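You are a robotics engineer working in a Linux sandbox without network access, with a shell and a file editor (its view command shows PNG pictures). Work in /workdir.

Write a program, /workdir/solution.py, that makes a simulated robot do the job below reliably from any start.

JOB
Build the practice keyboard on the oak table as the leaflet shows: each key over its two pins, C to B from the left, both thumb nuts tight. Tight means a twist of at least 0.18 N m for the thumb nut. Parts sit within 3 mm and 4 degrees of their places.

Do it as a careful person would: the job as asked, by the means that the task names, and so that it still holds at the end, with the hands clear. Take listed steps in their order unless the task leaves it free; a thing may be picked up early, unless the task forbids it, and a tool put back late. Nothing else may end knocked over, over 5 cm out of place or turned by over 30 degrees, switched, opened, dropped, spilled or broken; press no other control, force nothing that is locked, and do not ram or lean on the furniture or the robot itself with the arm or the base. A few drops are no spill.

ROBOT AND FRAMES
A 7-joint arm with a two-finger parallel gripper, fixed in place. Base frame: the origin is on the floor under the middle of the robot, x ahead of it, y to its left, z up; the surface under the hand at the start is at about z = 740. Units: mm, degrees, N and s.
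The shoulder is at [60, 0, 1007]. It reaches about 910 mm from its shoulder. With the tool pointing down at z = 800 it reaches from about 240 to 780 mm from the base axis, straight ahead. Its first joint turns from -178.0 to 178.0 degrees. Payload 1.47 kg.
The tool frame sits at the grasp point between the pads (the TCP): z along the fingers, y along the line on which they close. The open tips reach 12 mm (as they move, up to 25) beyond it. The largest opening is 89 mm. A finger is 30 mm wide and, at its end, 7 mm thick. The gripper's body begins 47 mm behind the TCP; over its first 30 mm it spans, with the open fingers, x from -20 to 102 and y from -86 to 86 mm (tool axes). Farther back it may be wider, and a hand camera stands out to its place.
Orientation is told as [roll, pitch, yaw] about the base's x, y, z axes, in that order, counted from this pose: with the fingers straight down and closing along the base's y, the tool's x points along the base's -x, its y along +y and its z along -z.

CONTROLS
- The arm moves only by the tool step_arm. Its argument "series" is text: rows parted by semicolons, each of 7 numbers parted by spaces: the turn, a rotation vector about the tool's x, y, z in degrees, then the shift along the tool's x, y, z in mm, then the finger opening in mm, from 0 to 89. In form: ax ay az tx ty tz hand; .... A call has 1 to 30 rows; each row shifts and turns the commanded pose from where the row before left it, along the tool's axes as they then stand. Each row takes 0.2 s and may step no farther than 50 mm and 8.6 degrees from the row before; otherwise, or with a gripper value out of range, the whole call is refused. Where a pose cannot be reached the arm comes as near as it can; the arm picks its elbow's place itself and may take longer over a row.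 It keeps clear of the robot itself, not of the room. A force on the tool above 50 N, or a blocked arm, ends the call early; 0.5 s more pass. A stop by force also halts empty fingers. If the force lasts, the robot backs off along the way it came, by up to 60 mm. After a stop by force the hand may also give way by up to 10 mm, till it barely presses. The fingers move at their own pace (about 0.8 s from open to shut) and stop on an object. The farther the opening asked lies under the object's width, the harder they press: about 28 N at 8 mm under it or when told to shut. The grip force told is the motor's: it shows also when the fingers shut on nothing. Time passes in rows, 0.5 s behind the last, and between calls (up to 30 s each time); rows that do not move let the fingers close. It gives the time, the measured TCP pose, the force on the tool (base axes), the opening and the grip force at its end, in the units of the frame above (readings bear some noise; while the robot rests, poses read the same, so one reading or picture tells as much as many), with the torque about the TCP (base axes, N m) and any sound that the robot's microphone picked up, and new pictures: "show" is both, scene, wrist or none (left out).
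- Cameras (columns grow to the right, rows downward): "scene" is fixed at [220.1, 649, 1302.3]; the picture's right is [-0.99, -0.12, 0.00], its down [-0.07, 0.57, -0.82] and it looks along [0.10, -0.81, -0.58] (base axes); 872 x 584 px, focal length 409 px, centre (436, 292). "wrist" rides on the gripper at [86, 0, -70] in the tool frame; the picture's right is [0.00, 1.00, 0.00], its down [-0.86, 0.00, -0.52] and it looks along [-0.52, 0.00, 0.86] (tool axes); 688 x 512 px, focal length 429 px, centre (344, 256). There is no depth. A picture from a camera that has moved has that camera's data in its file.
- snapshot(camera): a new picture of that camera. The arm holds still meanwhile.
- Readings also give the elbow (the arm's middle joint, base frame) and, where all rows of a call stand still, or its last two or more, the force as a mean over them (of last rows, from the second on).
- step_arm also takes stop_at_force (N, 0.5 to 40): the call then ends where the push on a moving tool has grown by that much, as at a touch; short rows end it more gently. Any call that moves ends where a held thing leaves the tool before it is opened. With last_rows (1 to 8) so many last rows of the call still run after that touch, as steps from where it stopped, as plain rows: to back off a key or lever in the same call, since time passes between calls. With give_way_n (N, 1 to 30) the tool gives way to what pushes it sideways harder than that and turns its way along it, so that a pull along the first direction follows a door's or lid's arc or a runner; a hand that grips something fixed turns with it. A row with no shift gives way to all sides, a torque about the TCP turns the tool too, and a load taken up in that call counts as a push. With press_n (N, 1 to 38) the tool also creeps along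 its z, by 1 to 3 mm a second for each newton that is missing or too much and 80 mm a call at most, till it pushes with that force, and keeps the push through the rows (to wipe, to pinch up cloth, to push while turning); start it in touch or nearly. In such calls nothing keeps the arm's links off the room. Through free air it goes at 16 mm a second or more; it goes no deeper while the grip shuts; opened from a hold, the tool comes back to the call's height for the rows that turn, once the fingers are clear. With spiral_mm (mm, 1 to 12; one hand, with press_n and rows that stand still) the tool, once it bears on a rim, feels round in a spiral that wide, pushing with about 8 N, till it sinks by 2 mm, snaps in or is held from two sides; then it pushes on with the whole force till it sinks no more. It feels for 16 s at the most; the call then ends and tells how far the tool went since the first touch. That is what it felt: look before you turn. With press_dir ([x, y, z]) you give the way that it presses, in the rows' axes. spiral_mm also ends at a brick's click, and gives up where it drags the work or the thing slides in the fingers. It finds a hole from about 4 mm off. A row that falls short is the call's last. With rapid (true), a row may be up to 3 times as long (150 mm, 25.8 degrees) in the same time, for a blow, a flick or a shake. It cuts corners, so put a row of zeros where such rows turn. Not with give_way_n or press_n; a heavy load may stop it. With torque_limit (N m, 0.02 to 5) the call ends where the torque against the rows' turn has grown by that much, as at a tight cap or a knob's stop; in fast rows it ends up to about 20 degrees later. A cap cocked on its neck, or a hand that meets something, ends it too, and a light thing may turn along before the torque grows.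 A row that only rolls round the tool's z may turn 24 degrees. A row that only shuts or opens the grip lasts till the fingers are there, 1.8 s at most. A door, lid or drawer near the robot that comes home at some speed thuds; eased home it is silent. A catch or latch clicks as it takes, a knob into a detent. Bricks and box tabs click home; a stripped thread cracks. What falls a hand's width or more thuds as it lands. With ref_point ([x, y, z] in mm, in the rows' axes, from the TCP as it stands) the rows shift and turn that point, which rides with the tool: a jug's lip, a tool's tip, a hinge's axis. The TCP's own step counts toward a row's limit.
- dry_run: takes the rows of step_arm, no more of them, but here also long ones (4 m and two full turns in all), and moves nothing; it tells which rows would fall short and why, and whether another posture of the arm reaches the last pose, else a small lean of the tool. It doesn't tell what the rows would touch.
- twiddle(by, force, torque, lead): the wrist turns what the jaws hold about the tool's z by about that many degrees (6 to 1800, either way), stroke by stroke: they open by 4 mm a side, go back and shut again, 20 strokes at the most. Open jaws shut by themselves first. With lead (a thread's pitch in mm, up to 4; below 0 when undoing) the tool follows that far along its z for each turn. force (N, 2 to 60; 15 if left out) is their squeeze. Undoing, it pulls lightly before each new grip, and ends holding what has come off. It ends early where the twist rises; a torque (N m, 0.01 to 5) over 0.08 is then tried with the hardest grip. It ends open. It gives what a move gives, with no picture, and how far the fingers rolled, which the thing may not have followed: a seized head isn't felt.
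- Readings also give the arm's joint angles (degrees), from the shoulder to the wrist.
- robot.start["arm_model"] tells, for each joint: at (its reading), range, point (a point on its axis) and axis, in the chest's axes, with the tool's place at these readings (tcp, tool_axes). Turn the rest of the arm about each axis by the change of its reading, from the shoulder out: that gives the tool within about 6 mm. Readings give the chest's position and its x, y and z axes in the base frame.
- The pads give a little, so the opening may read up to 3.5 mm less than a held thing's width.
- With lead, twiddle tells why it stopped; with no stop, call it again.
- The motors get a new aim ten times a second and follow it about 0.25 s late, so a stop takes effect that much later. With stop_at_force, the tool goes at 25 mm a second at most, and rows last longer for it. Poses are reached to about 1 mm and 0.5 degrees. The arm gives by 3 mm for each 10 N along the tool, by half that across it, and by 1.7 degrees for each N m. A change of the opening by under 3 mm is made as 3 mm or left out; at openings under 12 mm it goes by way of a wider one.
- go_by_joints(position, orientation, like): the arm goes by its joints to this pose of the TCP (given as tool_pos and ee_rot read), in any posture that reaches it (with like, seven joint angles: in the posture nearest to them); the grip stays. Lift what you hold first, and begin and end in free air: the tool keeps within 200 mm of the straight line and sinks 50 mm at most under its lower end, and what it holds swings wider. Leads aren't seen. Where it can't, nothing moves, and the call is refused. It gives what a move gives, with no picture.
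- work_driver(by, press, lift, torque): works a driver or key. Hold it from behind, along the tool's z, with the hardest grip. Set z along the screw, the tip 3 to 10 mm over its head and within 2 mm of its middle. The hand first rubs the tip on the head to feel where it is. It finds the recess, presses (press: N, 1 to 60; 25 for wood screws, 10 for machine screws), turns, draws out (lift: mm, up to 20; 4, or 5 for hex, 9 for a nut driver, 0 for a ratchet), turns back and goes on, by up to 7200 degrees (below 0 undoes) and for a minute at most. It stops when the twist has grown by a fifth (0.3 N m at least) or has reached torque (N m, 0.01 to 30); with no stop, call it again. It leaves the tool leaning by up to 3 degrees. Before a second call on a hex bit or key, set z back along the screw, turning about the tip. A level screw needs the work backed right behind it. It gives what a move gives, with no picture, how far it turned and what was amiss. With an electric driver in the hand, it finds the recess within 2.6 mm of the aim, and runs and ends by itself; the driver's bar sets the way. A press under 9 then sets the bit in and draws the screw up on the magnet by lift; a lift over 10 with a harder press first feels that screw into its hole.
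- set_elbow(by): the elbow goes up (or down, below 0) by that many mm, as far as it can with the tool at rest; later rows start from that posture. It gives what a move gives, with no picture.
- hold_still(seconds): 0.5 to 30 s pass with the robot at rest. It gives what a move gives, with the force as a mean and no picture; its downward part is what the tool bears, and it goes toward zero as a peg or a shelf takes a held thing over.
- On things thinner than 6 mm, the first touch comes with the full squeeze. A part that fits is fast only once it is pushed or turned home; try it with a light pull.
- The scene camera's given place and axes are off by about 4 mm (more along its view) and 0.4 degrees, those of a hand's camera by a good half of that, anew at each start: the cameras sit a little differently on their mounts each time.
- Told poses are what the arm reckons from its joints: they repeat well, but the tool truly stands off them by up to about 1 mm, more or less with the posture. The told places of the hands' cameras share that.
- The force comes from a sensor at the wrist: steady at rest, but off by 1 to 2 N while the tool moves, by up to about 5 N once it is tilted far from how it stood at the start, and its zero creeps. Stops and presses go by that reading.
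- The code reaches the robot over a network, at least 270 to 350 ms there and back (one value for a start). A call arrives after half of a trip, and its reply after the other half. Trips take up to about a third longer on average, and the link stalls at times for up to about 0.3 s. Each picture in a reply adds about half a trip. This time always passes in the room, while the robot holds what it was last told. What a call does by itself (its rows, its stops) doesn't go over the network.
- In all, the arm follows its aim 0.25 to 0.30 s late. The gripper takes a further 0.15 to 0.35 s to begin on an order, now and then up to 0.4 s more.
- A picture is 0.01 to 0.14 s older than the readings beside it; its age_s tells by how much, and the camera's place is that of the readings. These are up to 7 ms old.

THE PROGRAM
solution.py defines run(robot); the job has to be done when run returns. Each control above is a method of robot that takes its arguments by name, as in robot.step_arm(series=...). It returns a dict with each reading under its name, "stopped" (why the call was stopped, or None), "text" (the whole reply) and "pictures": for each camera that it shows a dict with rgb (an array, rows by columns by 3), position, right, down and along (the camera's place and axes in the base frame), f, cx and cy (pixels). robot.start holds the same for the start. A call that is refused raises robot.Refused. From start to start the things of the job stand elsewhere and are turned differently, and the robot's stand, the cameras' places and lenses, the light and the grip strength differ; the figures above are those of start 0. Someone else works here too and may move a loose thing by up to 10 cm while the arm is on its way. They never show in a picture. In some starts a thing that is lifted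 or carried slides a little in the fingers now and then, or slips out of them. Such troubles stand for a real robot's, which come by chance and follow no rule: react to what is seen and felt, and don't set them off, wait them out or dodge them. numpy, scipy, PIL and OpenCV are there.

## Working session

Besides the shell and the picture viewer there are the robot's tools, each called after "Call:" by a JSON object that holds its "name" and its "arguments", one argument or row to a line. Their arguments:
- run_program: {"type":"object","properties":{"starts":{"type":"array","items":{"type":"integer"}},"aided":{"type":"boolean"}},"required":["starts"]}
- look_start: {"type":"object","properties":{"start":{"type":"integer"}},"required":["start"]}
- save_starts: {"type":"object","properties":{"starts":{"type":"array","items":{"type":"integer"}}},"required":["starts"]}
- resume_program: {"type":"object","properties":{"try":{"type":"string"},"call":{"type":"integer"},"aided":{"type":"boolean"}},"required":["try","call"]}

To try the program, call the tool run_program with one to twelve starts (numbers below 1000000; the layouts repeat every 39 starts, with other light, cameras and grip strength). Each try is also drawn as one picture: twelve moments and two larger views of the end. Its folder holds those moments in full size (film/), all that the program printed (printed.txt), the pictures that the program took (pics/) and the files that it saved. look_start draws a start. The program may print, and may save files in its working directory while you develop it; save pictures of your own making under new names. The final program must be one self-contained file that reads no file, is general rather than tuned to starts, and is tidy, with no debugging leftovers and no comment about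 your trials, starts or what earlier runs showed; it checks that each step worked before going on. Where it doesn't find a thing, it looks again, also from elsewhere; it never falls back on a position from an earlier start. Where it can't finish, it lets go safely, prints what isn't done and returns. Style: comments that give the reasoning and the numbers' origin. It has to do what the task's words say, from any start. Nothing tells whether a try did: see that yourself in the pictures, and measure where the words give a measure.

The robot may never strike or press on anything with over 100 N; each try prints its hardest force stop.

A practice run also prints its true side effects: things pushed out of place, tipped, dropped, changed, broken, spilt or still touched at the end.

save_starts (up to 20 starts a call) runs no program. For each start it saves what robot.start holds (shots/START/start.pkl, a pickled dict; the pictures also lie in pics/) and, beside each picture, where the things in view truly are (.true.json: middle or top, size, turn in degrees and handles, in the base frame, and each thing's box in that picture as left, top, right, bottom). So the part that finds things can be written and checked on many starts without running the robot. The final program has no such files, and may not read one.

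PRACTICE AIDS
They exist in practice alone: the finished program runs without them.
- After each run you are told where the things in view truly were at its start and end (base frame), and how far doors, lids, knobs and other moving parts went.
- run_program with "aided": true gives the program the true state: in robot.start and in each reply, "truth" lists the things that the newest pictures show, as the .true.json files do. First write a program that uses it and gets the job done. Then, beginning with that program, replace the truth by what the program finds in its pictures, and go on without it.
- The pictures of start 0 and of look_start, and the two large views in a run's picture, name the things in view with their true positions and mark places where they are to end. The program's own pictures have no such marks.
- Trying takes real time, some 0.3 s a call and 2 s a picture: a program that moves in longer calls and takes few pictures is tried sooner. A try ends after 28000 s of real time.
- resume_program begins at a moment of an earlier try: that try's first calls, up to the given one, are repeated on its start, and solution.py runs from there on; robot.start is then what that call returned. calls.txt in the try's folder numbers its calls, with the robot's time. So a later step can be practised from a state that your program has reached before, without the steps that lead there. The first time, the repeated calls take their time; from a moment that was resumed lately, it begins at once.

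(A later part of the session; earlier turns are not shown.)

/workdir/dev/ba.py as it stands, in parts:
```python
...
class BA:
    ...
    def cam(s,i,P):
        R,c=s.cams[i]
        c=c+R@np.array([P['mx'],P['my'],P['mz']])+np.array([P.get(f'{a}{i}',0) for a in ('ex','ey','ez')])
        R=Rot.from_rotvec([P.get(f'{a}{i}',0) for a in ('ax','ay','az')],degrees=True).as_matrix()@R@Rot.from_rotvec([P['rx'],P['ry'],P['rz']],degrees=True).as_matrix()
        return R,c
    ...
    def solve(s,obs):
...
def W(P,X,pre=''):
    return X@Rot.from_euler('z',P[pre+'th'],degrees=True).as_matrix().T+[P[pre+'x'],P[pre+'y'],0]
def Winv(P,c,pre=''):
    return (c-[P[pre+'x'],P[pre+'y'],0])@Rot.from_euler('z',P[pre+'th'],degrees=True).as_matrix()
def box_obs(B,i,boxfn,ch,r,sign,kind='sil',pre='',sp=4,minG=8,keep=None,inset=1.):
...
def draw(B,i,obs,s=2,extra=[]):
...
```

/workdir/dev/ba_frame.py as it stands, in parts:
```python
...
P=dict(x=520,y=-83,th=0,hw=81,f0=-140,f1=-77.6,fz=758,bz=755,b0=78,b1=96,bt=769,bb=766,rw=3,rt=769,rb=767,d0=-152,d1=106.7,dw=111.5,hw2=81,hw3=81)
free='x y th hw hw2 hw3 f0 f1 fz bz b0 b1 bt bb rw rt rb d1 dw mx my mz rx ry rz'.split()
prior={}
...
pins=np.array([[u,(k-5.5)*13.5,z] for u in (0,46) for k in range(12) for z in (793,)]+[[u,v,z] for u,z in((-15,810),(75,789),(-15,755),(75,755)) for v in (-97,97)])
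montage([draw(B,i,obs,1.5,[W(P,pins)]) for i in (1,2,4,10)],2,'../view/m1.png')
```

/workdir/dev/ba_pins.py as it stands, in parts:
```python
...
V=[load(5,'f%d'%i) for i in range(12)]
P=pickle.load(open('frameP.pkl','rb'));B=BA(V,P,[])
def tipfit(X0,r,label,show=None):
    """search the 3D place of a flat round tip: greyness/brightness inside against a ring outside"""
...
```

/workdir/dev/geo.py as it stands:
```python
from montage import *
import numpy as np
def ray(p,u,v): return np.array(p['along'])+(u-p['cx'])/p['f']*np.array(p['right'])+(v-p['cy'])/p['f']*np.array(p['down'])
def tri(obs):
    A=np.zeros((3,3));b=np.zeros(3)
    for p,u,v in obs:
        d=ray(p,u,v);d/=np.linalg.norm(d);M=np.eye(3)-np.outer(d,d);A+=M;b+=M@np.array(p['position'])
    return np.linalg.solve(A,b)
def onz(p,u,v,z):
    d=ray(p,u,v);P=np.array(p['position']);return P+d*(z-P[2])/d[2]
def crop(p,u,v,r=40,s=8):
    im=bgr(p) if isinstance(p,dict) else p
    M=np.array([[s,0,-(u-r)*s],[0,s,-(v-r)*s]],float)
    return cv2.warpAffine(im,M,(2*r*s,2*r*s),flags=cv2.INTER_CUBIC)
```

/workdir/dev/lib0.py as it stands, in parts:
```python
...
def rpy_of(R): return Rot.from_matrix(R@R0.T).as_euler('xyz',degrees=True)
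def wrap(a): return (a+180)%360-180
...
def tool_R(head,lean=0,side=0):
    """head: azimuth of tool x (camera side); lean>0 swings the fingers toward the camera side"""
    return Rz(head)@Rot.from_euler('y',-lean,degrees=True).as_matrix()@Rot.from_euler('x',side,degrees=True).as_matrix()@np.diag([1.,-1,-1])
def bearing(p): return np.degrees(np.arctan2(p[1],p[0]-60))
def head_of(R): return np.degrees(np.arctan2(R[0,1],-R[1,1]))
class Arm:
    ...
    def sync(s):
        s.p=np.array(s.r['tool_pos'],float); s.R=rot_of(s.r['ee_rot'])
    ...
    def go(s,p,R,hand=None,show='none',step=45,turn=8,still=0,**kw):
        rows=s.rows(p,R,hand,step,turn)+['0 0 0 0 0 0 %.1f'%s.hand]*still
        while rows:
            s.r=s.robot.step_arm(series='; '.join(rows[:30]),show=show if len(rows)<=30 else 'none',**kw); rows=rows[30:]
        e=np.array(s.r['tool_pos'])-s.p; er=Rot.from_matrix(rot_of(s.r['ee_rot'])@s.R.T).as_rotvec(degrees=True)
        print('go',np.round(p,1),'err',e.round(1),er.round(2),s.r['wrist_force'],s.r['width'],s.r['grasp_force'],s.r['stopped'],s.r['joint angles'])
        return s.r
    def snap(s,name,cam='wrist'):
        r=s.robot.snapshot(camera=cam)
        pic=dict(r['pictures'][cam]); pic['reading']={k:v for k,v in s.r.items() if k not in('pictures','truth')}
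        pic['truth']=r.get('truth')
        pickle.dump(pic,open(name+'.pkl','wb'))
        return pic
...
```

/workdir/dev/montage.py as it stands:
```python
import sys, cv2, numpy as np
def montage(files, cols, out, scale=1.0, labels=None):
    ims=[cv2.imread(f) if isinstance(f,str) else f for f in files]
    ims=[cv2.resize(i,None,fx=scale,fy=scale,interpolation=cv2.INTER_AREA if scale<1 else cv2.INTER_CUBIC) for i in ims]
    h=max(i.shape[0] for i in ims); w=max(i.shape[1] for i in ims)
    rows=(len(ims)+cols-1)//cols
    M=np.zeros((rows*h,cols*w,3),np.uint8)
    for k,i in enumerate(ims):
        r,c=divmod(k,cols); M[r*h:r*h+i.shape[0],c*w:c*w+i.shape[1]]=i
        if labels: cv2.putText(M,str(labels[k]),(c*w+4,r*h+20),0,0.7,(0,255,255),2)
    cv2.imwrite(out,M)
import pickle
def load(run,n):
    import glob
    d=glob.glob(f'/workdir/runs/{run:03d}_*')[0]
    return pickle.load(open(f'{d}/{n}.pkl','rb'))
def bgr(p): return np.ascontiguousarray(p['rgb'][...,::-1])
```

```bash
cd /workdir/dev; cat >> ba_pins.py <<'E'
wp=164/7
vs=[82-(k+.5)*3*wp/5 for k in range(5)]+[82-3*wp-(k+.5)*4*wp/7 for k in range(7)]
for v in vs: tipfit(np.array([[0,v,795.6],[47,v,793.6]]),.9,f'nominal {v:.2f}')
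E
python3 ba_pins.py | tail -12
cat > ba_key.py <<'E'
from ba import *
FP=pickle.load(open('frameP.pkl','rb'));M={k:FP[k] for k in 'mx my mz rx ry rz'.split()}
def fit(names,P,boxes,free,rs=(8,5,3,2)):
    V=[load(5,n) for n in names];prior={}
    for i in range(len(V)):
        for a in ('ex','ey','ez'): prior[f'{a}{i}']=(0,.03)
    B=BA(V,{**P,**M},free.split()+list(prior),prior)
    for r in rs:
        obs=[]
        for i,p in enumerate(V):
            im=p['rgb'].astype(float)
            for fn,ch,sign,sp,keep in boxes: obs+=box_obs(B,i,fn,[im[...,c] for c in ch],r if sp>1 else min(r,3),sign,kind='top',sp=sp,keep=keep,inset=.8) if sp>1 or r<8 else []
        B.solve(obs)
    print({k:round(float(B.P[k]),2) for k in free.split()}); return B,obs
notfront=lambda e:not(e[0]==1 and e[2]==0); notback=lambda e:not(e[0]==1 and e[2]==1)
def white(x,y,th,ho,names,free):
    P=dict(x=x,y=y,th=th,z=758,tw=6.2,t1=101,w0=-19,h1=-98,h0=-149,hw=11,ho=ho,bw=1.8,bl=2.5,g=47,gl=4.2,gw=1.8)
    boxes=[(lambda P:([P['w0'],-P['tw'],740],[P['t1'],P['tw'],P['z']]),[1],-1,4,notfront),
     (lambda P:([P['h1'],-P['tw'],740],[P['w0'],P['tw'],P['z']]),[2],-1,4,notfront),
     (lambda P:([P['h0'],P['ho']-P['hw'],740],[P['h1'],P['ho']+P['hw'],P['z']]),[2],-1,3,None),
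     (lambda P:([-P['bl'],-P['bw'],740],[P['bl'],P['bw'],P['z']]),[1],1,.6,None),
     (lambda P:([P['g']-P['gl'],-P['gw'],740],[P['g']+P['gl'],P['gw'],P['z']]),[1],1,.6,None)]
    return fit(names,P,boxes,free)
F='x y th z tw t1 w0 h1 h0 hw ho bw bl g gl gw'
print('C');B,o=white(470.5,240,90,-4.7,['w0','w1','w2','w3','w4'],F)
print('F');B,o=white(521,201,93,-5,['w0','w1','w2','w3','w4'],F)
print('B');B,o=white(417.5,262,89,5,['w0','w1','w2','w3','w4','w5'],F)
print('A');B,o=white(601,265,96,1.7,['w0','w6','w7'],F)
print('G');B,o=white(348,237,92,-1.7,['w5'],F.replace(' z',''))
print('D');B,o=white(729,216.5,258,0,['w6','w7'],F)
print('sharp')
P=dict(x=506,y=-335,th=268,z=758,tw=6,t1=101,w0=-22,h0=-97,hw=5,hz=770,bw=1.8,bl=2.5,g=47,gl=4.2,gw=1.8)
boxes=[(lambda P:([P['w0'],-P['tw'],740],[P['t1'],P['tw'],P['z']]),[1],-1,4,notfront),
     (lambda P:([-P['bl'],-P['bw'],740],[P['bl'],P['bw'],P['z']]),[1],1,.6,None),
     (lambda P:([P['g']-P['gl'],-P['gw'],740],[P['g']+P['gl'],P['gw'],P['z']]),[1],1,.6,None)]
B,o=fit(['s0','s1','s2','s4'],P,boxes,'x y th z tw t1 bw bl g gl gw')
P=B.P
ex=[W(P,np.array([[u,v,z] for u in (-97,-60,-22) for v,z in ((-5,770),(5,770),(6,758),(-6,758),(6,740),(-6,740))]))]
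montage([draw(B,i,o,2,ex)[300:700] for i in range(3)]+[draw(B,3,o,2,ex)[300:900]],1,'../view/m1.png')
E
python3 ba_key.py | grep -v '^n '
```

```text
nominal 74.97 [ 23.43  75.23 794.54]
nominal 60.91 [ 23.43  61.11 794.6 ]
nominal 46.86 [ 23.43  46.99 794.6 ]
nominal 32.80 [ 23.5   32.87 794.67]
nominal 18.74 [ 23.57  18.74 794.54]
nominal 5.02 [ 23.5    5.02 794.67]
nominal -8.37 [ 23.5   -8.44 794.73]
nominal -21.76 [ 23.43 -21.83 794.73]
nominal -35.14 [ 23.5  -35.27 794.87]
nominal -48.53 [ 23.5  -48.73 794.8 ]
nominal -61.92 [ 23.5  -62.12 794.8 ]
nominal -75.31 [ 23.5  -75.51 794.8 ]
C
{'x': 470.87, 'y': 237.52, 'th': 89.66, 'z': 757.98, 'tw': 6.27, 't1': 101.78, 'w0': -19.12, 'h1': -97.91, 'h0': -148.78, 'hw': 11.28, 'ho': -4.69, 'bw': 1.9, 'bl': 2.38, 'g': 46.95, 'gl': 4.33, 'gw': 1.89}
F
{'x': 521.3, 'y': 198.14, 'th': 93.17, 'z': 757.93, 'tw': 6.25, 't1': 102.1, 'w0': -19.0, 'h1': -97.97, 'h0': -148.98, 'hw': 11.36, 'ho': -5.04, 'bw': 1.91, 'bl': 2.51, 'g': 47.05, 'gl': 4.29, 'gw': 1.9}
B
{'x': 417.95, 'y': 259.92, 'th': 89.06, 'z': 757.99, 'tw': 6.27, 't1': 101.82, 'w0': -19.0, 'h1': -97.85, 'h0': -148.73, 'hw': 11.35, 'ho': 5.01, 'bw': 1.84, 'bl': 2.51, 'g': 47.1, 'gl': 4.38, 'gw': 1.85}
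A
{'x': 601.32, 'y': 262.41, 'th': 96.25, 'z': 758.01, 'tw': 6.26, 't1': 101.95, 'w0': -19.06, 'h1': -97.87, 'h0': -148.74, 'hw': 11.31, 'ho': 1.75, 'bw': 1.82, 'bl': 2.45, 'g': 46.94, 'gl': 4.31, 'gw': 1.83}
G
{'x': 347.83, 'y': 235.51, 'th': 91.98, 'tw': 6.29, 't1': 102.11, 'w0': -19.01, 'h1': -97.91, 'h0': -148.71, 'hw': 11.34, 'ho': -1.69, 'bw': 1.7, 'bl': 2.44, 'g': 47.02, 'gl': 4.28, 'gw': 1.86}
D
{'x': 729.35, 'y': 215.76, 'th': 257.78, 'z': 757.79, 'tw': 6.25, 't1': 102.1, 'w0': -19.03, 'h1': -97.71, 'h0': -148.31, 'hw': 11.29, 'ho': 0.04, 'bw': 1.81, 'bl': 2.47, 'g': 46.97, 'gl': 4.3, 'gw': 1.84}
sharp
{'x': 527.04, 'y': 93.78, 'th': 267.32, 'z': 756.68, 'tw': 6.18, 't1': 532.77, 'bw': 6.74, 'bl': 3663.08, 'g': -299.6, 'gl': -873.95, 'gw': 1.89}
```

View /workdir/view/m1.png

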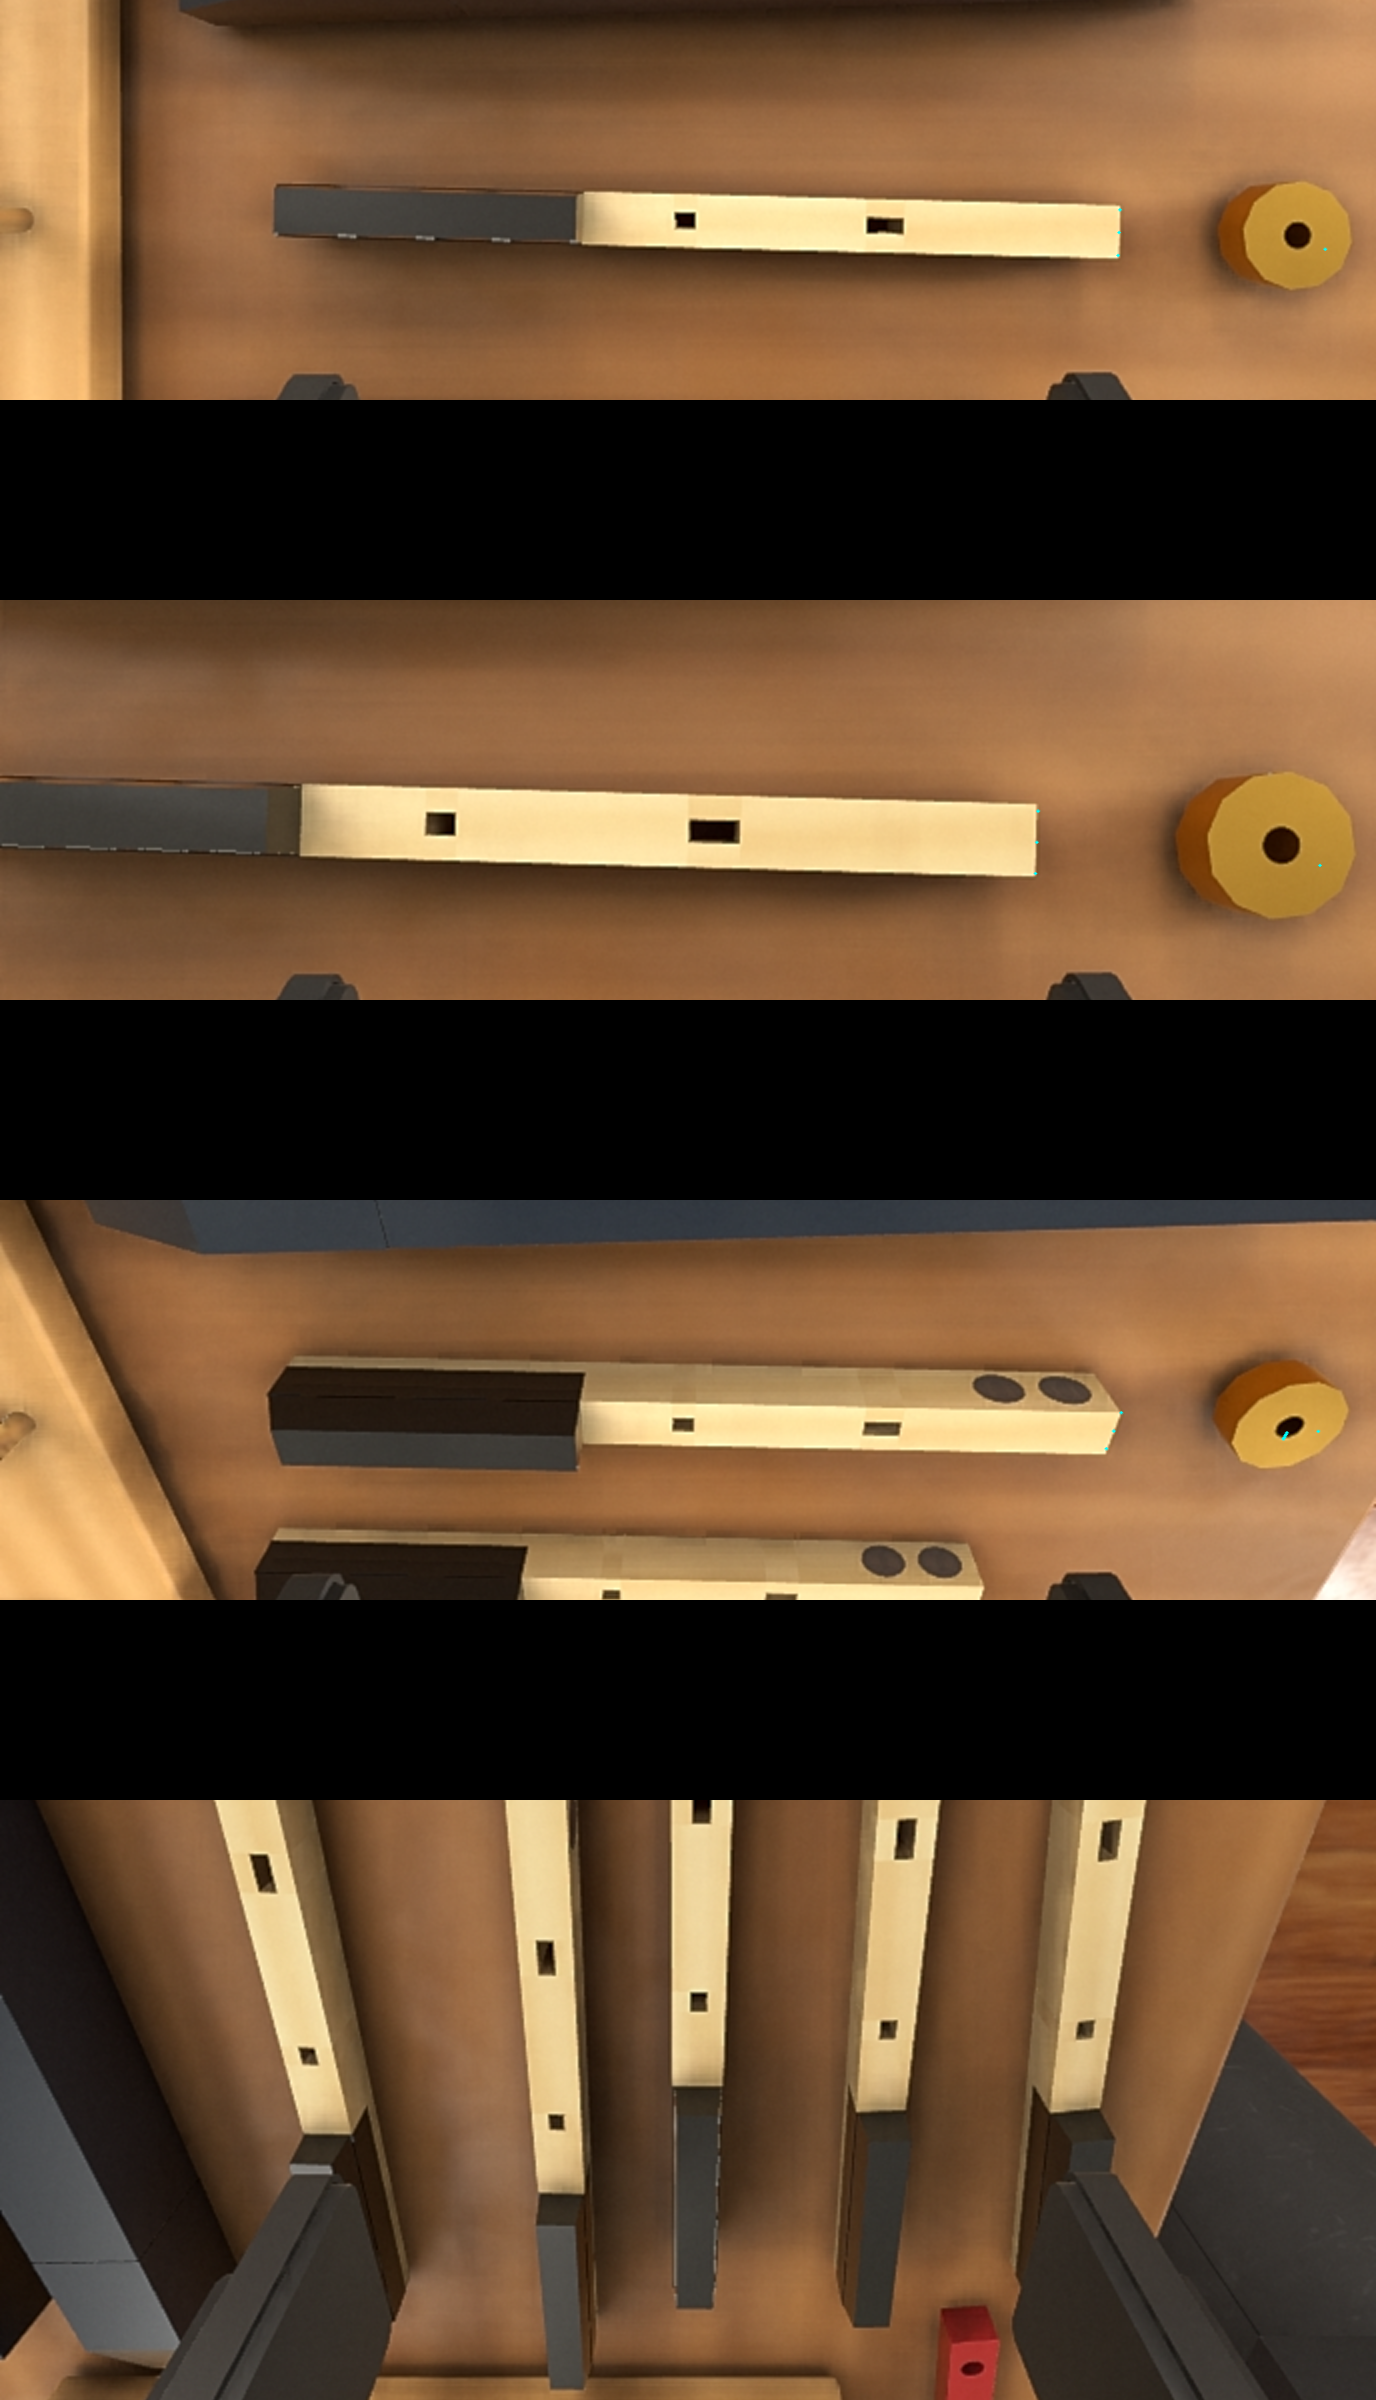

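```bash
cd /workdir/dev; cat > m2.py <<'E'
from ba import *
FP=pickle.load(open('frameP.pkl','rb'));M={k:FP[k] for k in 'mx my mz rx ry rz'.split()}
def fixed(p):
    R,c=BA([p],M,[]).cam(0,M);q=dict(p);q.update(position=c,right=R[:,0],down=R[:,1],along=R[:,2]);return q
def L(n,run=5): return fixed(load(run,n))
if __name__=='__main__':
    s0,s1,s2,b0,f0=[L(n) for n in('s0','s1','s2','b0','f0')]
    def loc(X,o,d): X=X-o;return np.array([X[:2]@d,X[1]*d[0]-X[0]*d[1],X[2]+o[2]]).round(1)
    h=onz(s0,685/2,(220+300)/2,758);g=onz(s0,885/2,(225+300)/2,758);d=(g-h)[:2];print(h,np.linalg.norm(d));d/=np.linalg.norm(d)
    print('tail',loc(onz(s0,560,266,758),h,d),'cap base',loc(onz(s1,151,(822-600+300)/2,758),h,d))
    print('cap top back',loc(onz(s1,134,(790-300)/2,770),h,d),loc(onz(s1,134,(849-300)/2,770),h,d))
    print('cap top front',loc(onz(s0,137,(188+300)/2,770),h,d),loc(onz(s0,137,(233+300)/2,770),h,d))
    print('s2 front',loc(onz(s2,143,(1357-900)/2,740),h,d),loc(onz(s2,137,(1430-900)/2,770),h,d),loc(onz(s2,134,(1393-900)/2,758),h,d))
    # block
    h=onz(s0,373.5,105.5,772);g=onz(s0,581.5,98.5,772);d=(g-h)[:2];print(h,np.linalg.norm(d));d/=np.linalg.norm(d)
    for n,u,v in [('back',637,66),('back',638,129),('seam',215,78),('slope top',135,81),('slope top',135,144)]: print(n,loc(onz(s0,u,v,772),h,d))
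    for z in (750,754,758,762): print('slope foot',z,loc(onz(s0,88,97,z),h,d),loc(onz(s0,89,155,z),h,d))
    print(loc(tri([(s0,88,97),(b0,110,287)]),h,d))
    print('hole dia',np.linalg.norm(onz(s1,238,44,772)-onz(s1,262.5,44,772)),np.linalg.norm(onz(s1,532,35,772)-onz(s1,556.5,35,772)))
    print('nut',np.linalg.norm(onz(s1,1208/2,(845-300)/2,754)-onz(s1,1354/2,(845-300)/2,754)),np.linalg.norm(onz(s1,1263/2,(845-300)/2,754)-onz(s1,1300/2,(845-300)/2,754)),onz(s1,1281/2,(845-300)/2,754))
    a,b=onz(f0,271.5,499.5,754),onz(f0,517.5,474,754);print('rail',np.linalg.norm(a-b),(a+b)/2)
    print('slip',[Winv(FP,tri(o)).round(1) for o in ([(f0,202,432),(L('f2'),184,487)],)])
    montage([crop(f0,275,480,30,10),crop(s1,250,44,30,10),crop(b0,355,205,30,10),crop(L('f2'),200,470,30,10),crop(L('f4'),40,390,60,5),crop(b0,550,200,50,6)],3,'../view/m1.png',.7)
E
python3 m2.py
```

```text
[ 505.60583245 -335.89495773  758.        ] 46.93896716956633
tail [ 1.021e+02 -3.000e-01  7.580e+02] cap base [-2.38e+01 -2.00e-01  7.58e+02]
cap top back [-23.8   5.  770. ] [-23.6  -4.3 770. ]
cap top front [-90.7   4.9 770. ] [-90.5  -5.  770. ]
s2 front [-98.9   5.2 740. ] [-90.2   5.4 770. ] [-95.8   6.8 758. ]
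[ 573.10162941 -349.8048403   772.        ] 90.84408137827296
back [115.5  13.4 772. ]
back [115.1 -14.1 772. ]
seam [-68.7  14.3 772. ]
slope top [-103.6   14.2  772. ]
slope top [-104.5  -13.3  772. ]
slope foot 750 [-137.1   16.4  750. ] [-137.6  -11.8  750. ]
slope foot 754 [-134.8   14.9  754. ] [-135.3  -12.8  754. ]
slope foot 758 [-132.5   13.3  758. ] [-132.9  -13.8  758. ]
slope foot 762 [-130.1   11.8  762. ] [-130.6  -14.9  762. ]
[-134.3   14.6  754.8]
hole dia 7.597293457945545 7.568719177546184
nut 25.56454491901867 6.478664910883102 [ 501.38496243 -482.25933763  754.        ]
rail 195.30228272786567 [ 314.73354395 -114.34953763  754.        ]
slip [array([-155.7,  112.6,  770.4])]
```

View /workdir/view/m1.png

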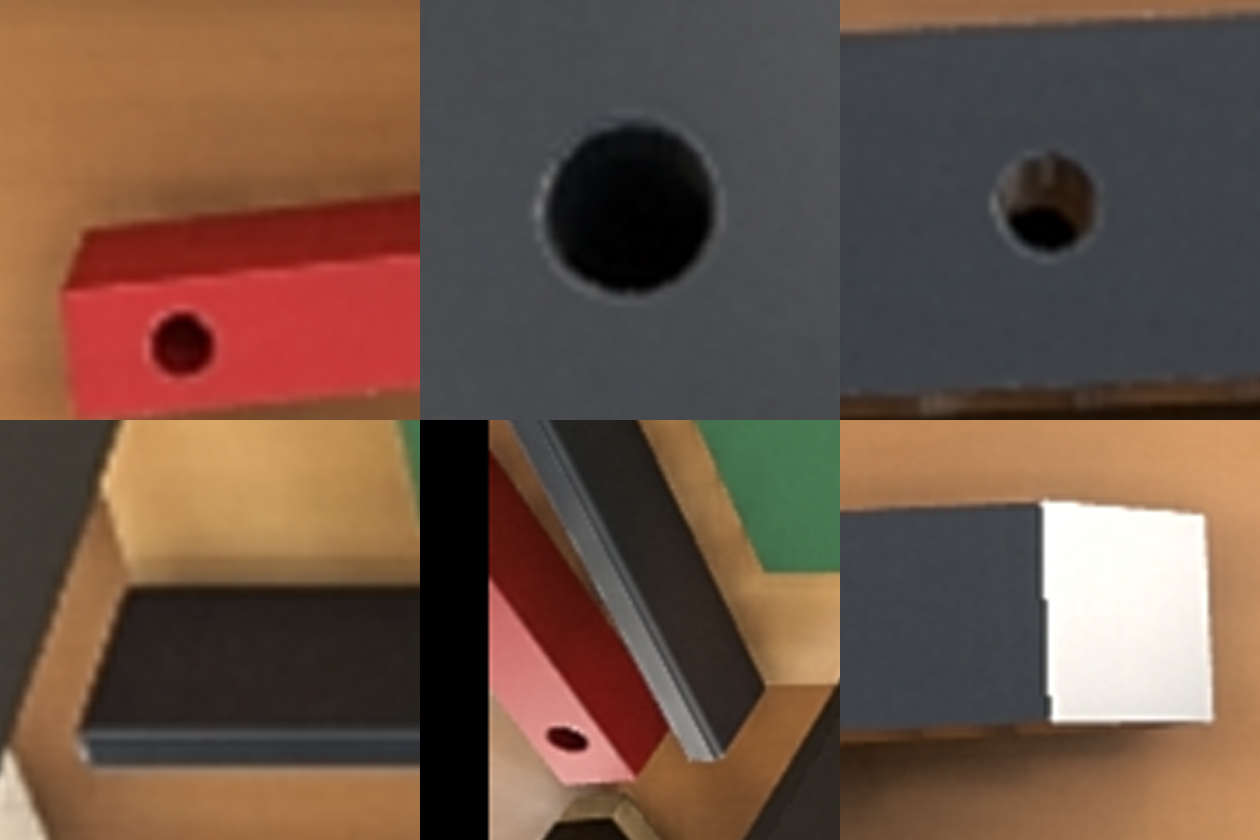

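```bash
cd /workdir/dev; cat >> lib0.py <<'E'
class Kin:
    def __init__(s,start):
        m=start['arm_model'];C=np.array(start['chest axes']).T;o=np.array(start['chest position'])
        s.at=np.array(m['at']);s.rng=np.array(m['range']);s.pt=np.array(m['point'])@C.T+o;s.ax=np.array(m['axis'])@C.T
        s.ax/=np.linalg.norm(s.ax,axis=1)[:,None];s.tcp=C@m['tcp']+o;s.Rt=C@np.array(m['tool_axes']).T
    def fk(s,q):
        R=np.eye(3);t=np.zeros(3);A=[];Pt=[]
        for i in range(7):
            A.append(R@s.ax[i]);Pt.append(R@s.pt[i]+t)
            Ri=cv2.Rodrigues(s.ax[i]*np.radians(q[i]-s.at[i]))[0];t=R@(s.pt[i]-Ri@s.pt[i])+t;R=R@Ri
        p=R@s.tcp+t;A=np.array(A);Pt=np.array(Pt)
        return p,R@s.Rt,np.vstack([np.cross(A,p-Pt).T,300*A.T]),Pt
    def ik(s,p,R):
        b=bearing(p);q=np.array([b,15,0,110,0,50,wrap(b-head_of(R))]);fr=[0,1,3,4,5,6]
        for it in range(60):
            p1,R1,J,_=s.fk(q);e=np.r_[p-p1,300*Rot.from_matrix(R@R1.T).as_rotvec()]
            if np.linalg.norm(e)<.05: return q if np.all((q>s.rng[:,0])&(q<s.rng[:,1])) else None
            J=J[:,fr];d=np.degrees(np.linalg.solve(J.T@J+25*np.eye(6),J.T@e));q[fr]+=d*min(1,15/abs(d).max())
        return None
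E
python3 - <<'E'
exec(open('lib0.py').read())
d=pickle.load(open('../shots/0/start.pkl','rb'));K=Kin(d)
print(K.fk(np.array([15.2,14.3,-25.1,118.9,8.0,48.5,-14.5]))[:2])
for z in (772,830,900,1000):
  for lean in (0,10,20,30,45):
    ok=[(r,K.ik(np.array([60+r,0,z]),tool_R(0,lean))) for r in range(100,950,5)]
    ok=[(r,q) for r,q in ok if q is not None]
    print(z,lean,ok[0][0],ok[0][1].round(),ok[-1][0],ok[-1][1].round(),[q.round() for r,q in ok if r==ok[-1][0]-20])
import json
for s in range(39):
    t=json.load(open(f'../shots/{s}/pics/000_scene.true.json'))['things']
    for x in t:
        c=np.array(x['centre'][:2]);h=x['yaw']+90;a=np.array([np.cos(np.radians(h)),np.sin(np.radians(h))])
        g=c+a*(30 if 'block' in x['name'] else -25 if 'sharp' in x['name'] else 0)
        r=np.hypot(g[0]-60,g[1]);j7=wrap(bearing(g)-h)
        if (r>690 or r<215 or abs(j7)>165) and 'nut' not in x['name']: print(s,x['name'],round(r),'j7',round(j7),'ends',[round(np.hypot(*(c+k*a*105-[60,0]))) for k in (-1,1)])
E
```

```text
(array([552.81379281, -76.55008279, 862.24125822]), array([[ 9.99999431e-01, -8.35057469e-04, -2.20356298e-03],
       [-8.35602644e-04, -1.00000195e+00, -2.46661322e-04],
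       [-2.20231075e-03,  2.48502484e-04, -9.99997667e-01]]))
772 0 210 [  0. -27.   0. 181.   0.  26.   0.] 720 [ 0. 71.  0. 36. -0. 72.  0.] [array([ 0., 62.,  0., 55., -0., 64.,  0.])]
772 10 255 [  0. -19.   0. 180.  -0.   9.   0.] 765 [ 0. 76.  0. 30. -0. 63.  0.] [array([ 0., 64.,  0., 52., -0., 53.,  0.])]
772 20 290 [  0.  -9.   0. 180.   0. -11.  -0.] 800 [ 0. 76.  0. 35. -0. 49.  0.] [array([ 0., 66.,  0., 54., -0., 40.,  0.])]
772 30 310 [  0.   4.   0. 181.   0. -35.   0.] 835 [ 0. 84.  0. 25. -0. 41.  0.] [array([ 0., 70.,  0., 52., -0., 29.,  0.])]
772 45 300 [  0.  36.   0. 181.   0. -82.   0.] 865 [ 0. 86.  0. 31. -0. 18.  0.] [array([ 0., 74.,  0., 52., -0.,  8.,  0.])]
830 0 195 [  0. -51.   0. 180.  -0.  51.   0.] 720 [ 0. 70.  0. 29. -0. 81.  0.] [array([ 0., 58.,  0., 52., -0., 70.,  0.])]
830 10 245 [  0. -44.   0. 180.  -0.  33.   0.] 760 [ 0. 68.  0. 36. -0. 66.  0.] [array([ 0., 58.,  0., 54., -0., 58.,  0.])]
830 20 290 [  0. -33.   0. 180.  -0.  13.   0.] 800 [ 0. 71.  0. 35. -0. 54.  0.] [array([ 0., 60.,  0., 54., -0., 46.,  0.])]
830 30 325 [ -0. -21.   0. 181.  -1. -10.   0.] 835 [ 0. 74.  0. 34. -0. 42.  0.] [array([ 0., 63.,  0., 53., -0., 33.,  0.])]
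830 45 350 [  0.   3.   0. 181.   0. -49.   0.] 870 [ 0. 78.  0. 36. -0. 21.  0.] [array([ 0., 68.,  0., 54., -0., 13.,  0.])]
900 0 100 [   0. -100.    0.  179.   -0.  101.    0.] 705 [ 0. 60.  0. 36. -0. 84.  0.] [array([ 0., 50.,  0., 54., -0., 76.,  0.])]
900 10 175 [  0. -87.   0. 181.  -0.  76.   0.] 750 [ 0. 62.  0. 36. -0. 72.  0.] [array([ 0., 51.,  0., 54., -0., 64.,  0.])]
900 20 250 [  0. -68.   0. 180.  -0.  47.   0.] 795 [ 0. 66.  0. 32. -0. 62.  0.] [array([ 0., 55.,  0., 53., -0., 53.,  0.])]
900 30 305 [  0. -53.   0. 181.  -0.  22.   0.] 830 [ 0. 67.  0. 36. -0. 47.  0.] [array([ 0., 57.,  0., 54., -0., 39.,  0.])]
900 45 365 [  0. -27.   0. 180.   0. -18.  -0.] 875 [ 0. 74.  0. 31. -0. 30.  0.] [array([ 0., 62.,  0., 53., -0., 20.,  0.])]
1000 0 100 [  0. -85.   0. 160.  -0. 105.   0.] 675 [ 0. 52.  0. 35. -0. 94.  0.] [array([ 0., 41.,  0., 53., -0., 86.,  0.])]
1000 10 100 [  0. -98.   0. 164.  -0. 104.   0.] 725 [ 0. 55.  0. 31. -0. 83.  0.] [array([ 0., 43.,  0., 52., -0., 75.,  0.])]
1000 20 100 [   1. -112.    0.  167.   -0.  105.    1.] 770 [ 0. 56.  0. 34. -0. 70.  0.] [array([ 0., 45.,  0., 53., -0., 62.,  0.])]
1000 30 150 [   0. -116.    0.  173.   -0.   92.    0.] 815 [ 0. 62.  0. 27. -0. 60.  0.] [array([ 0., 49.,  0., 51., -0., 50.,  0.])]
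1000 45 300 [  0. -80.   0. 181.  -0.  34.   0.] 865 [ 0. 65.  0. 31. -0. 38.  0.] [array([ 0., 53.,  0., 53., -0., 29.,  0.])]
0 orange dot key 715 j7 122 ends [776, 666]
1 orange dot key 739 j7 -47 ends [673, 814]
1 purple dot key 693 j7 -53 ends [635, 760]
2 orange dot key 697 j7 -75 ends [677, 731]
2 purple dot key 692 j7 -58 ends [643, 752]
2 end block 691 j7 -107 ends [741, 673]
4 key rail 256 j7 -175 ends [360, 151]
6 orange dot key 852 j7 107 ends [889, 828]
6 end block 702 j7 64 ends [655, 738]
7 orange dot key 733 j7 -74 ends [712, 768]
7 end block 737 j7 65 ends [692, 771]
8 orange dot key 707 j7 -61 ends [663, 764]
9 orange dot key 823 j7 125 ends [887, 768]
9 end block 701 j7 64 ends [653, 738]
10 orange dot key 700 j7 -65 ends [662, 751]
10 end block 695 j7 66 ends [652, 728]
11 orange dot key 858 j7 179 ends [963, 753]
11 purple dot key 706 j7 -57 ends [655, 768]
12 orange dot key 744 j7 175 ends [848, 639]
12 end block 700 j7 148 ends [817, 638]
13 orange dot key 851 j7 -174 ends [955, 747]
13 green dot key 693 j7 -54 ends [637, 760]
13 purple dot key 713 j7 -54 ends [657, 780]
14 orange dot key 829 j7 69 ends [799, 872]
14 end block 726 j7 -99 ends [760, 718]
15 orange dot key 862 j7 160 ends [961, 764]
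15 purple dot key 694 j7 -54 ends [638, 761]
17 orange dot key 838 j7 -71 ends [810, 877]
17 green dot key 713 j7 -62 ends [669, 769]
17 purple dot key 762 j7 -68 ends [729, 808]
17 end block 706 j7 68 ends [668, 736]
17 end block 778 j7 68 ends [739, 809]
18 orange dot key 798 j7 -61 ends [753, 854]
18 purple dot key 717 j7 -65 ends [679, 767]
18 end block 748 j7 70 ends [712, 777]
19 key rail 214 j7 -8 ends [111, 318]
20 end block 694 j7 -125 ends [779, 654]
23 orange dot key 726 j7 -69 ends [696, 769]
23 end block 741 j7 69 ends [703, 771]
25 orange dot key 708 j7 -63 ends [666, 761]
26 orange dot key 807 j7 129 ends [877, 745]
27 orange dot key 749 j7 -67 ends [715, 797]
27 purple dot key 703 j7 -66 ends [667, 752]
27 end block 758 j7 62 ends [705, 796]
28 orange dot key 745 j7 145 ends [833, 662]
29 orange dot key 811 j7 -160 ends [911, 714]
30 end block 702 j7 121 ends [780, 667]
33 orange dot key 842 j7 123 ends [905, 789]
33 purple dot key 707 j7 -80 ends [697, 732]
33 end block 693 j7 60 ends [635, 734]
33 end block 843 j7 148 ends [960, 780]
35 end block 816 j7 -24 ends [695, 885]
36 orange dot key 803 j7 -67 ends [768, 850]
36 green dot key 695 j7 -58 ends [646, 756]
36 purple dot key 765 j7 -54 ends [708, 831]
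36 end block 743 j7 96 ends [769, 739]
```

```bash
cd /workdir/dev; cat > ortho.py <<'E'
from geo import *
import json
def ortho(p,z,x0,x1,y0,y1,res):
    xs=np.arange(x1,x0,-res);ys=np.arange(y1,y0,-res)
    X=np.stack([*np.meshgrid(xs,ys,indexing='ij'),np.full((len(xs),len(ys)),z)],-1)-p['position']
    d=X@p['along'];u=X@p['right']/d*p['f']+p['cx']-.5;v=X@p['down']/d*p['f']+p['cy']-.5
    return cv2.remap(bgr(p),u.astype(np.float32),v.astype(np.float32),cv2.INTER_LINEAR)
if __name__=='__main__':
  ims=[];S=[6,14,17,18,33,35,12,30,36]
  for s in S:
    d=pickle.load(open(f'../shots/{s}/start.pkl','rb'));im=ortho(d['pictures']['scene'],750,-100,1050,-600,1050,2.5)
    px=lambda x,y:(int((1050-y)/2.5),int((1050-x)/2.5))
    for r in (720,835): cv2.circle(im,px(60,0),int(r/2.5),(0,255,255),1)
    ims.append(im)
  montage(ims,3,'../view/m1.png',1,S)
E
python3 ortho.py
```

```text
(no output)
```

View /workdir/view/m1.png

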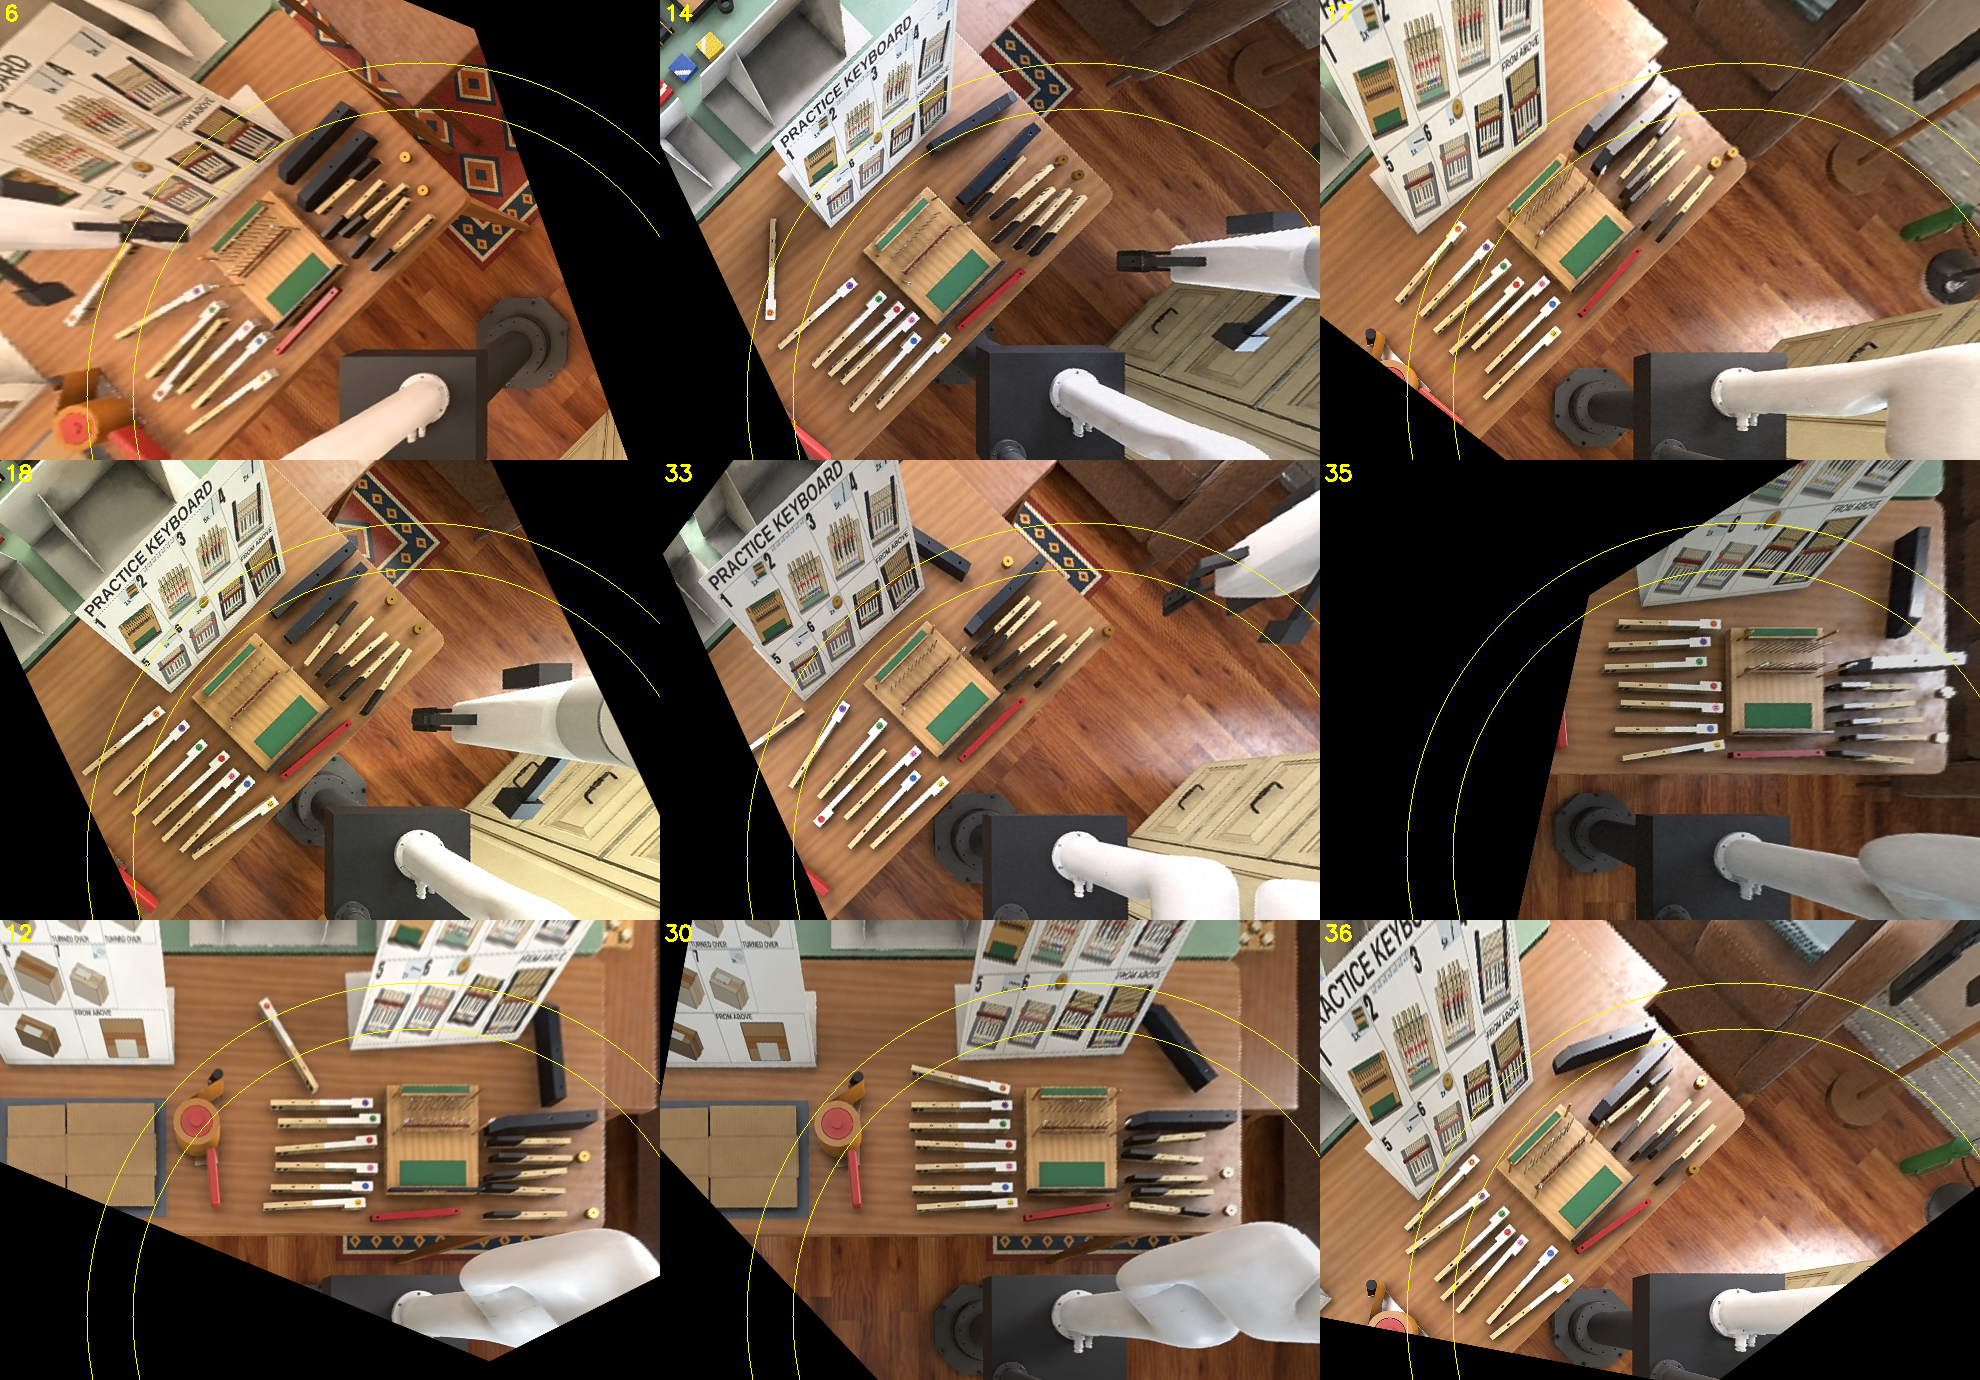

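```bash
cd /workdir; cat > dev/e2.py <<'E'
def run(robot):
    a=Arm(robot);K=Kin(robot.start)
    def jump(p,R):
        p=np.array(p,float);q=K.ik(p,R)
        t=a.r['t'];a.r=robot.go_by_joints(position=list(map(float,p)),orientation=list(map(float,rpy_of(R))),like=list(map(float,q)))
        a.p,a.R=p,R
        print('jump',p,q.round(1),a.r['tool_pos'],a.r['ee_rot'],a.r['joint angles'],a.r['t']-t)
    R=tool_R(0)
    jump([495,-6,900],R); print(a.r['text'])
    a.go(a.p,R,still=2)
    for z in (860,850,848,846,844,842,840): a.go([495,-6,z],R,step=10)
    for y in (-5.8,-5.6,-5.4,-5.2,-5,-4.5,-4,-4.2,-4.4,-4.6,-4.8,-5,-5.5,-6): a.go([495,y,840],R)
    for x in (495.3,495.6,496,496.5,497,496.7,496.4,496,495.5,495): a.go([x,-6,840],R)
    for h in (.1,.2,.3,.5,.7,.5,.3,.1,0): a.go([495,-6,840],tool_R(h))
    a.go([495,-6,900],R)
    jump([640,20+100,850],tool_R(90))
    jump([400,380,850],tool_R(90))
    for w in (89,50,28,13,0):
        a.go([400,400,790],tool_R(90),hand=w,still=5)
        a.go([400,400,745],tool_R(90),step=2,stop_at_force=3)
        a.sync(); print(robot.hold_still(seconds=.5)['text'].replace('\n',' | ')[:200])
    a.go([400,400,900],tool_R(90),hand=89)
    jump([240,470,1130],tool_R(90))
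    for w in (89,36,19,0):
        a.go(a.p,a.R,hand=w,still=5);a.snap('g90_%d'%w,'scene');a.snap('gw_%d'%w)
    jump([240,470,1130],tool_R(180));a.snap('g180','scene')
    jump([240,470,1130],tool_R(-70));a.go(a.p,a.R,hand=19,still=5);a.snap('g270','scene')
    jump([470.8,207.5,860],tool_R(89.66));a.snap('k0')
    a.go([470.7,207.5,772.5],a.R,step=15);a.snap('k1')
    a.go(a.p,a.R,hand=0,still=5);a.snap('k2')
    a.go([470.7,207.5,860],a.R,step=15);a.snap('k3')
    print(robot.hold_still(seconds=1)['text'])
    jump([491,-6.1,860],tool_R(-.1));a.go([491,-6.1,831],a.R,step=15);a.snap('k4')
E
cat dev/lib0.py dev/e2.py > solution.py
```

```text
(no output)
```

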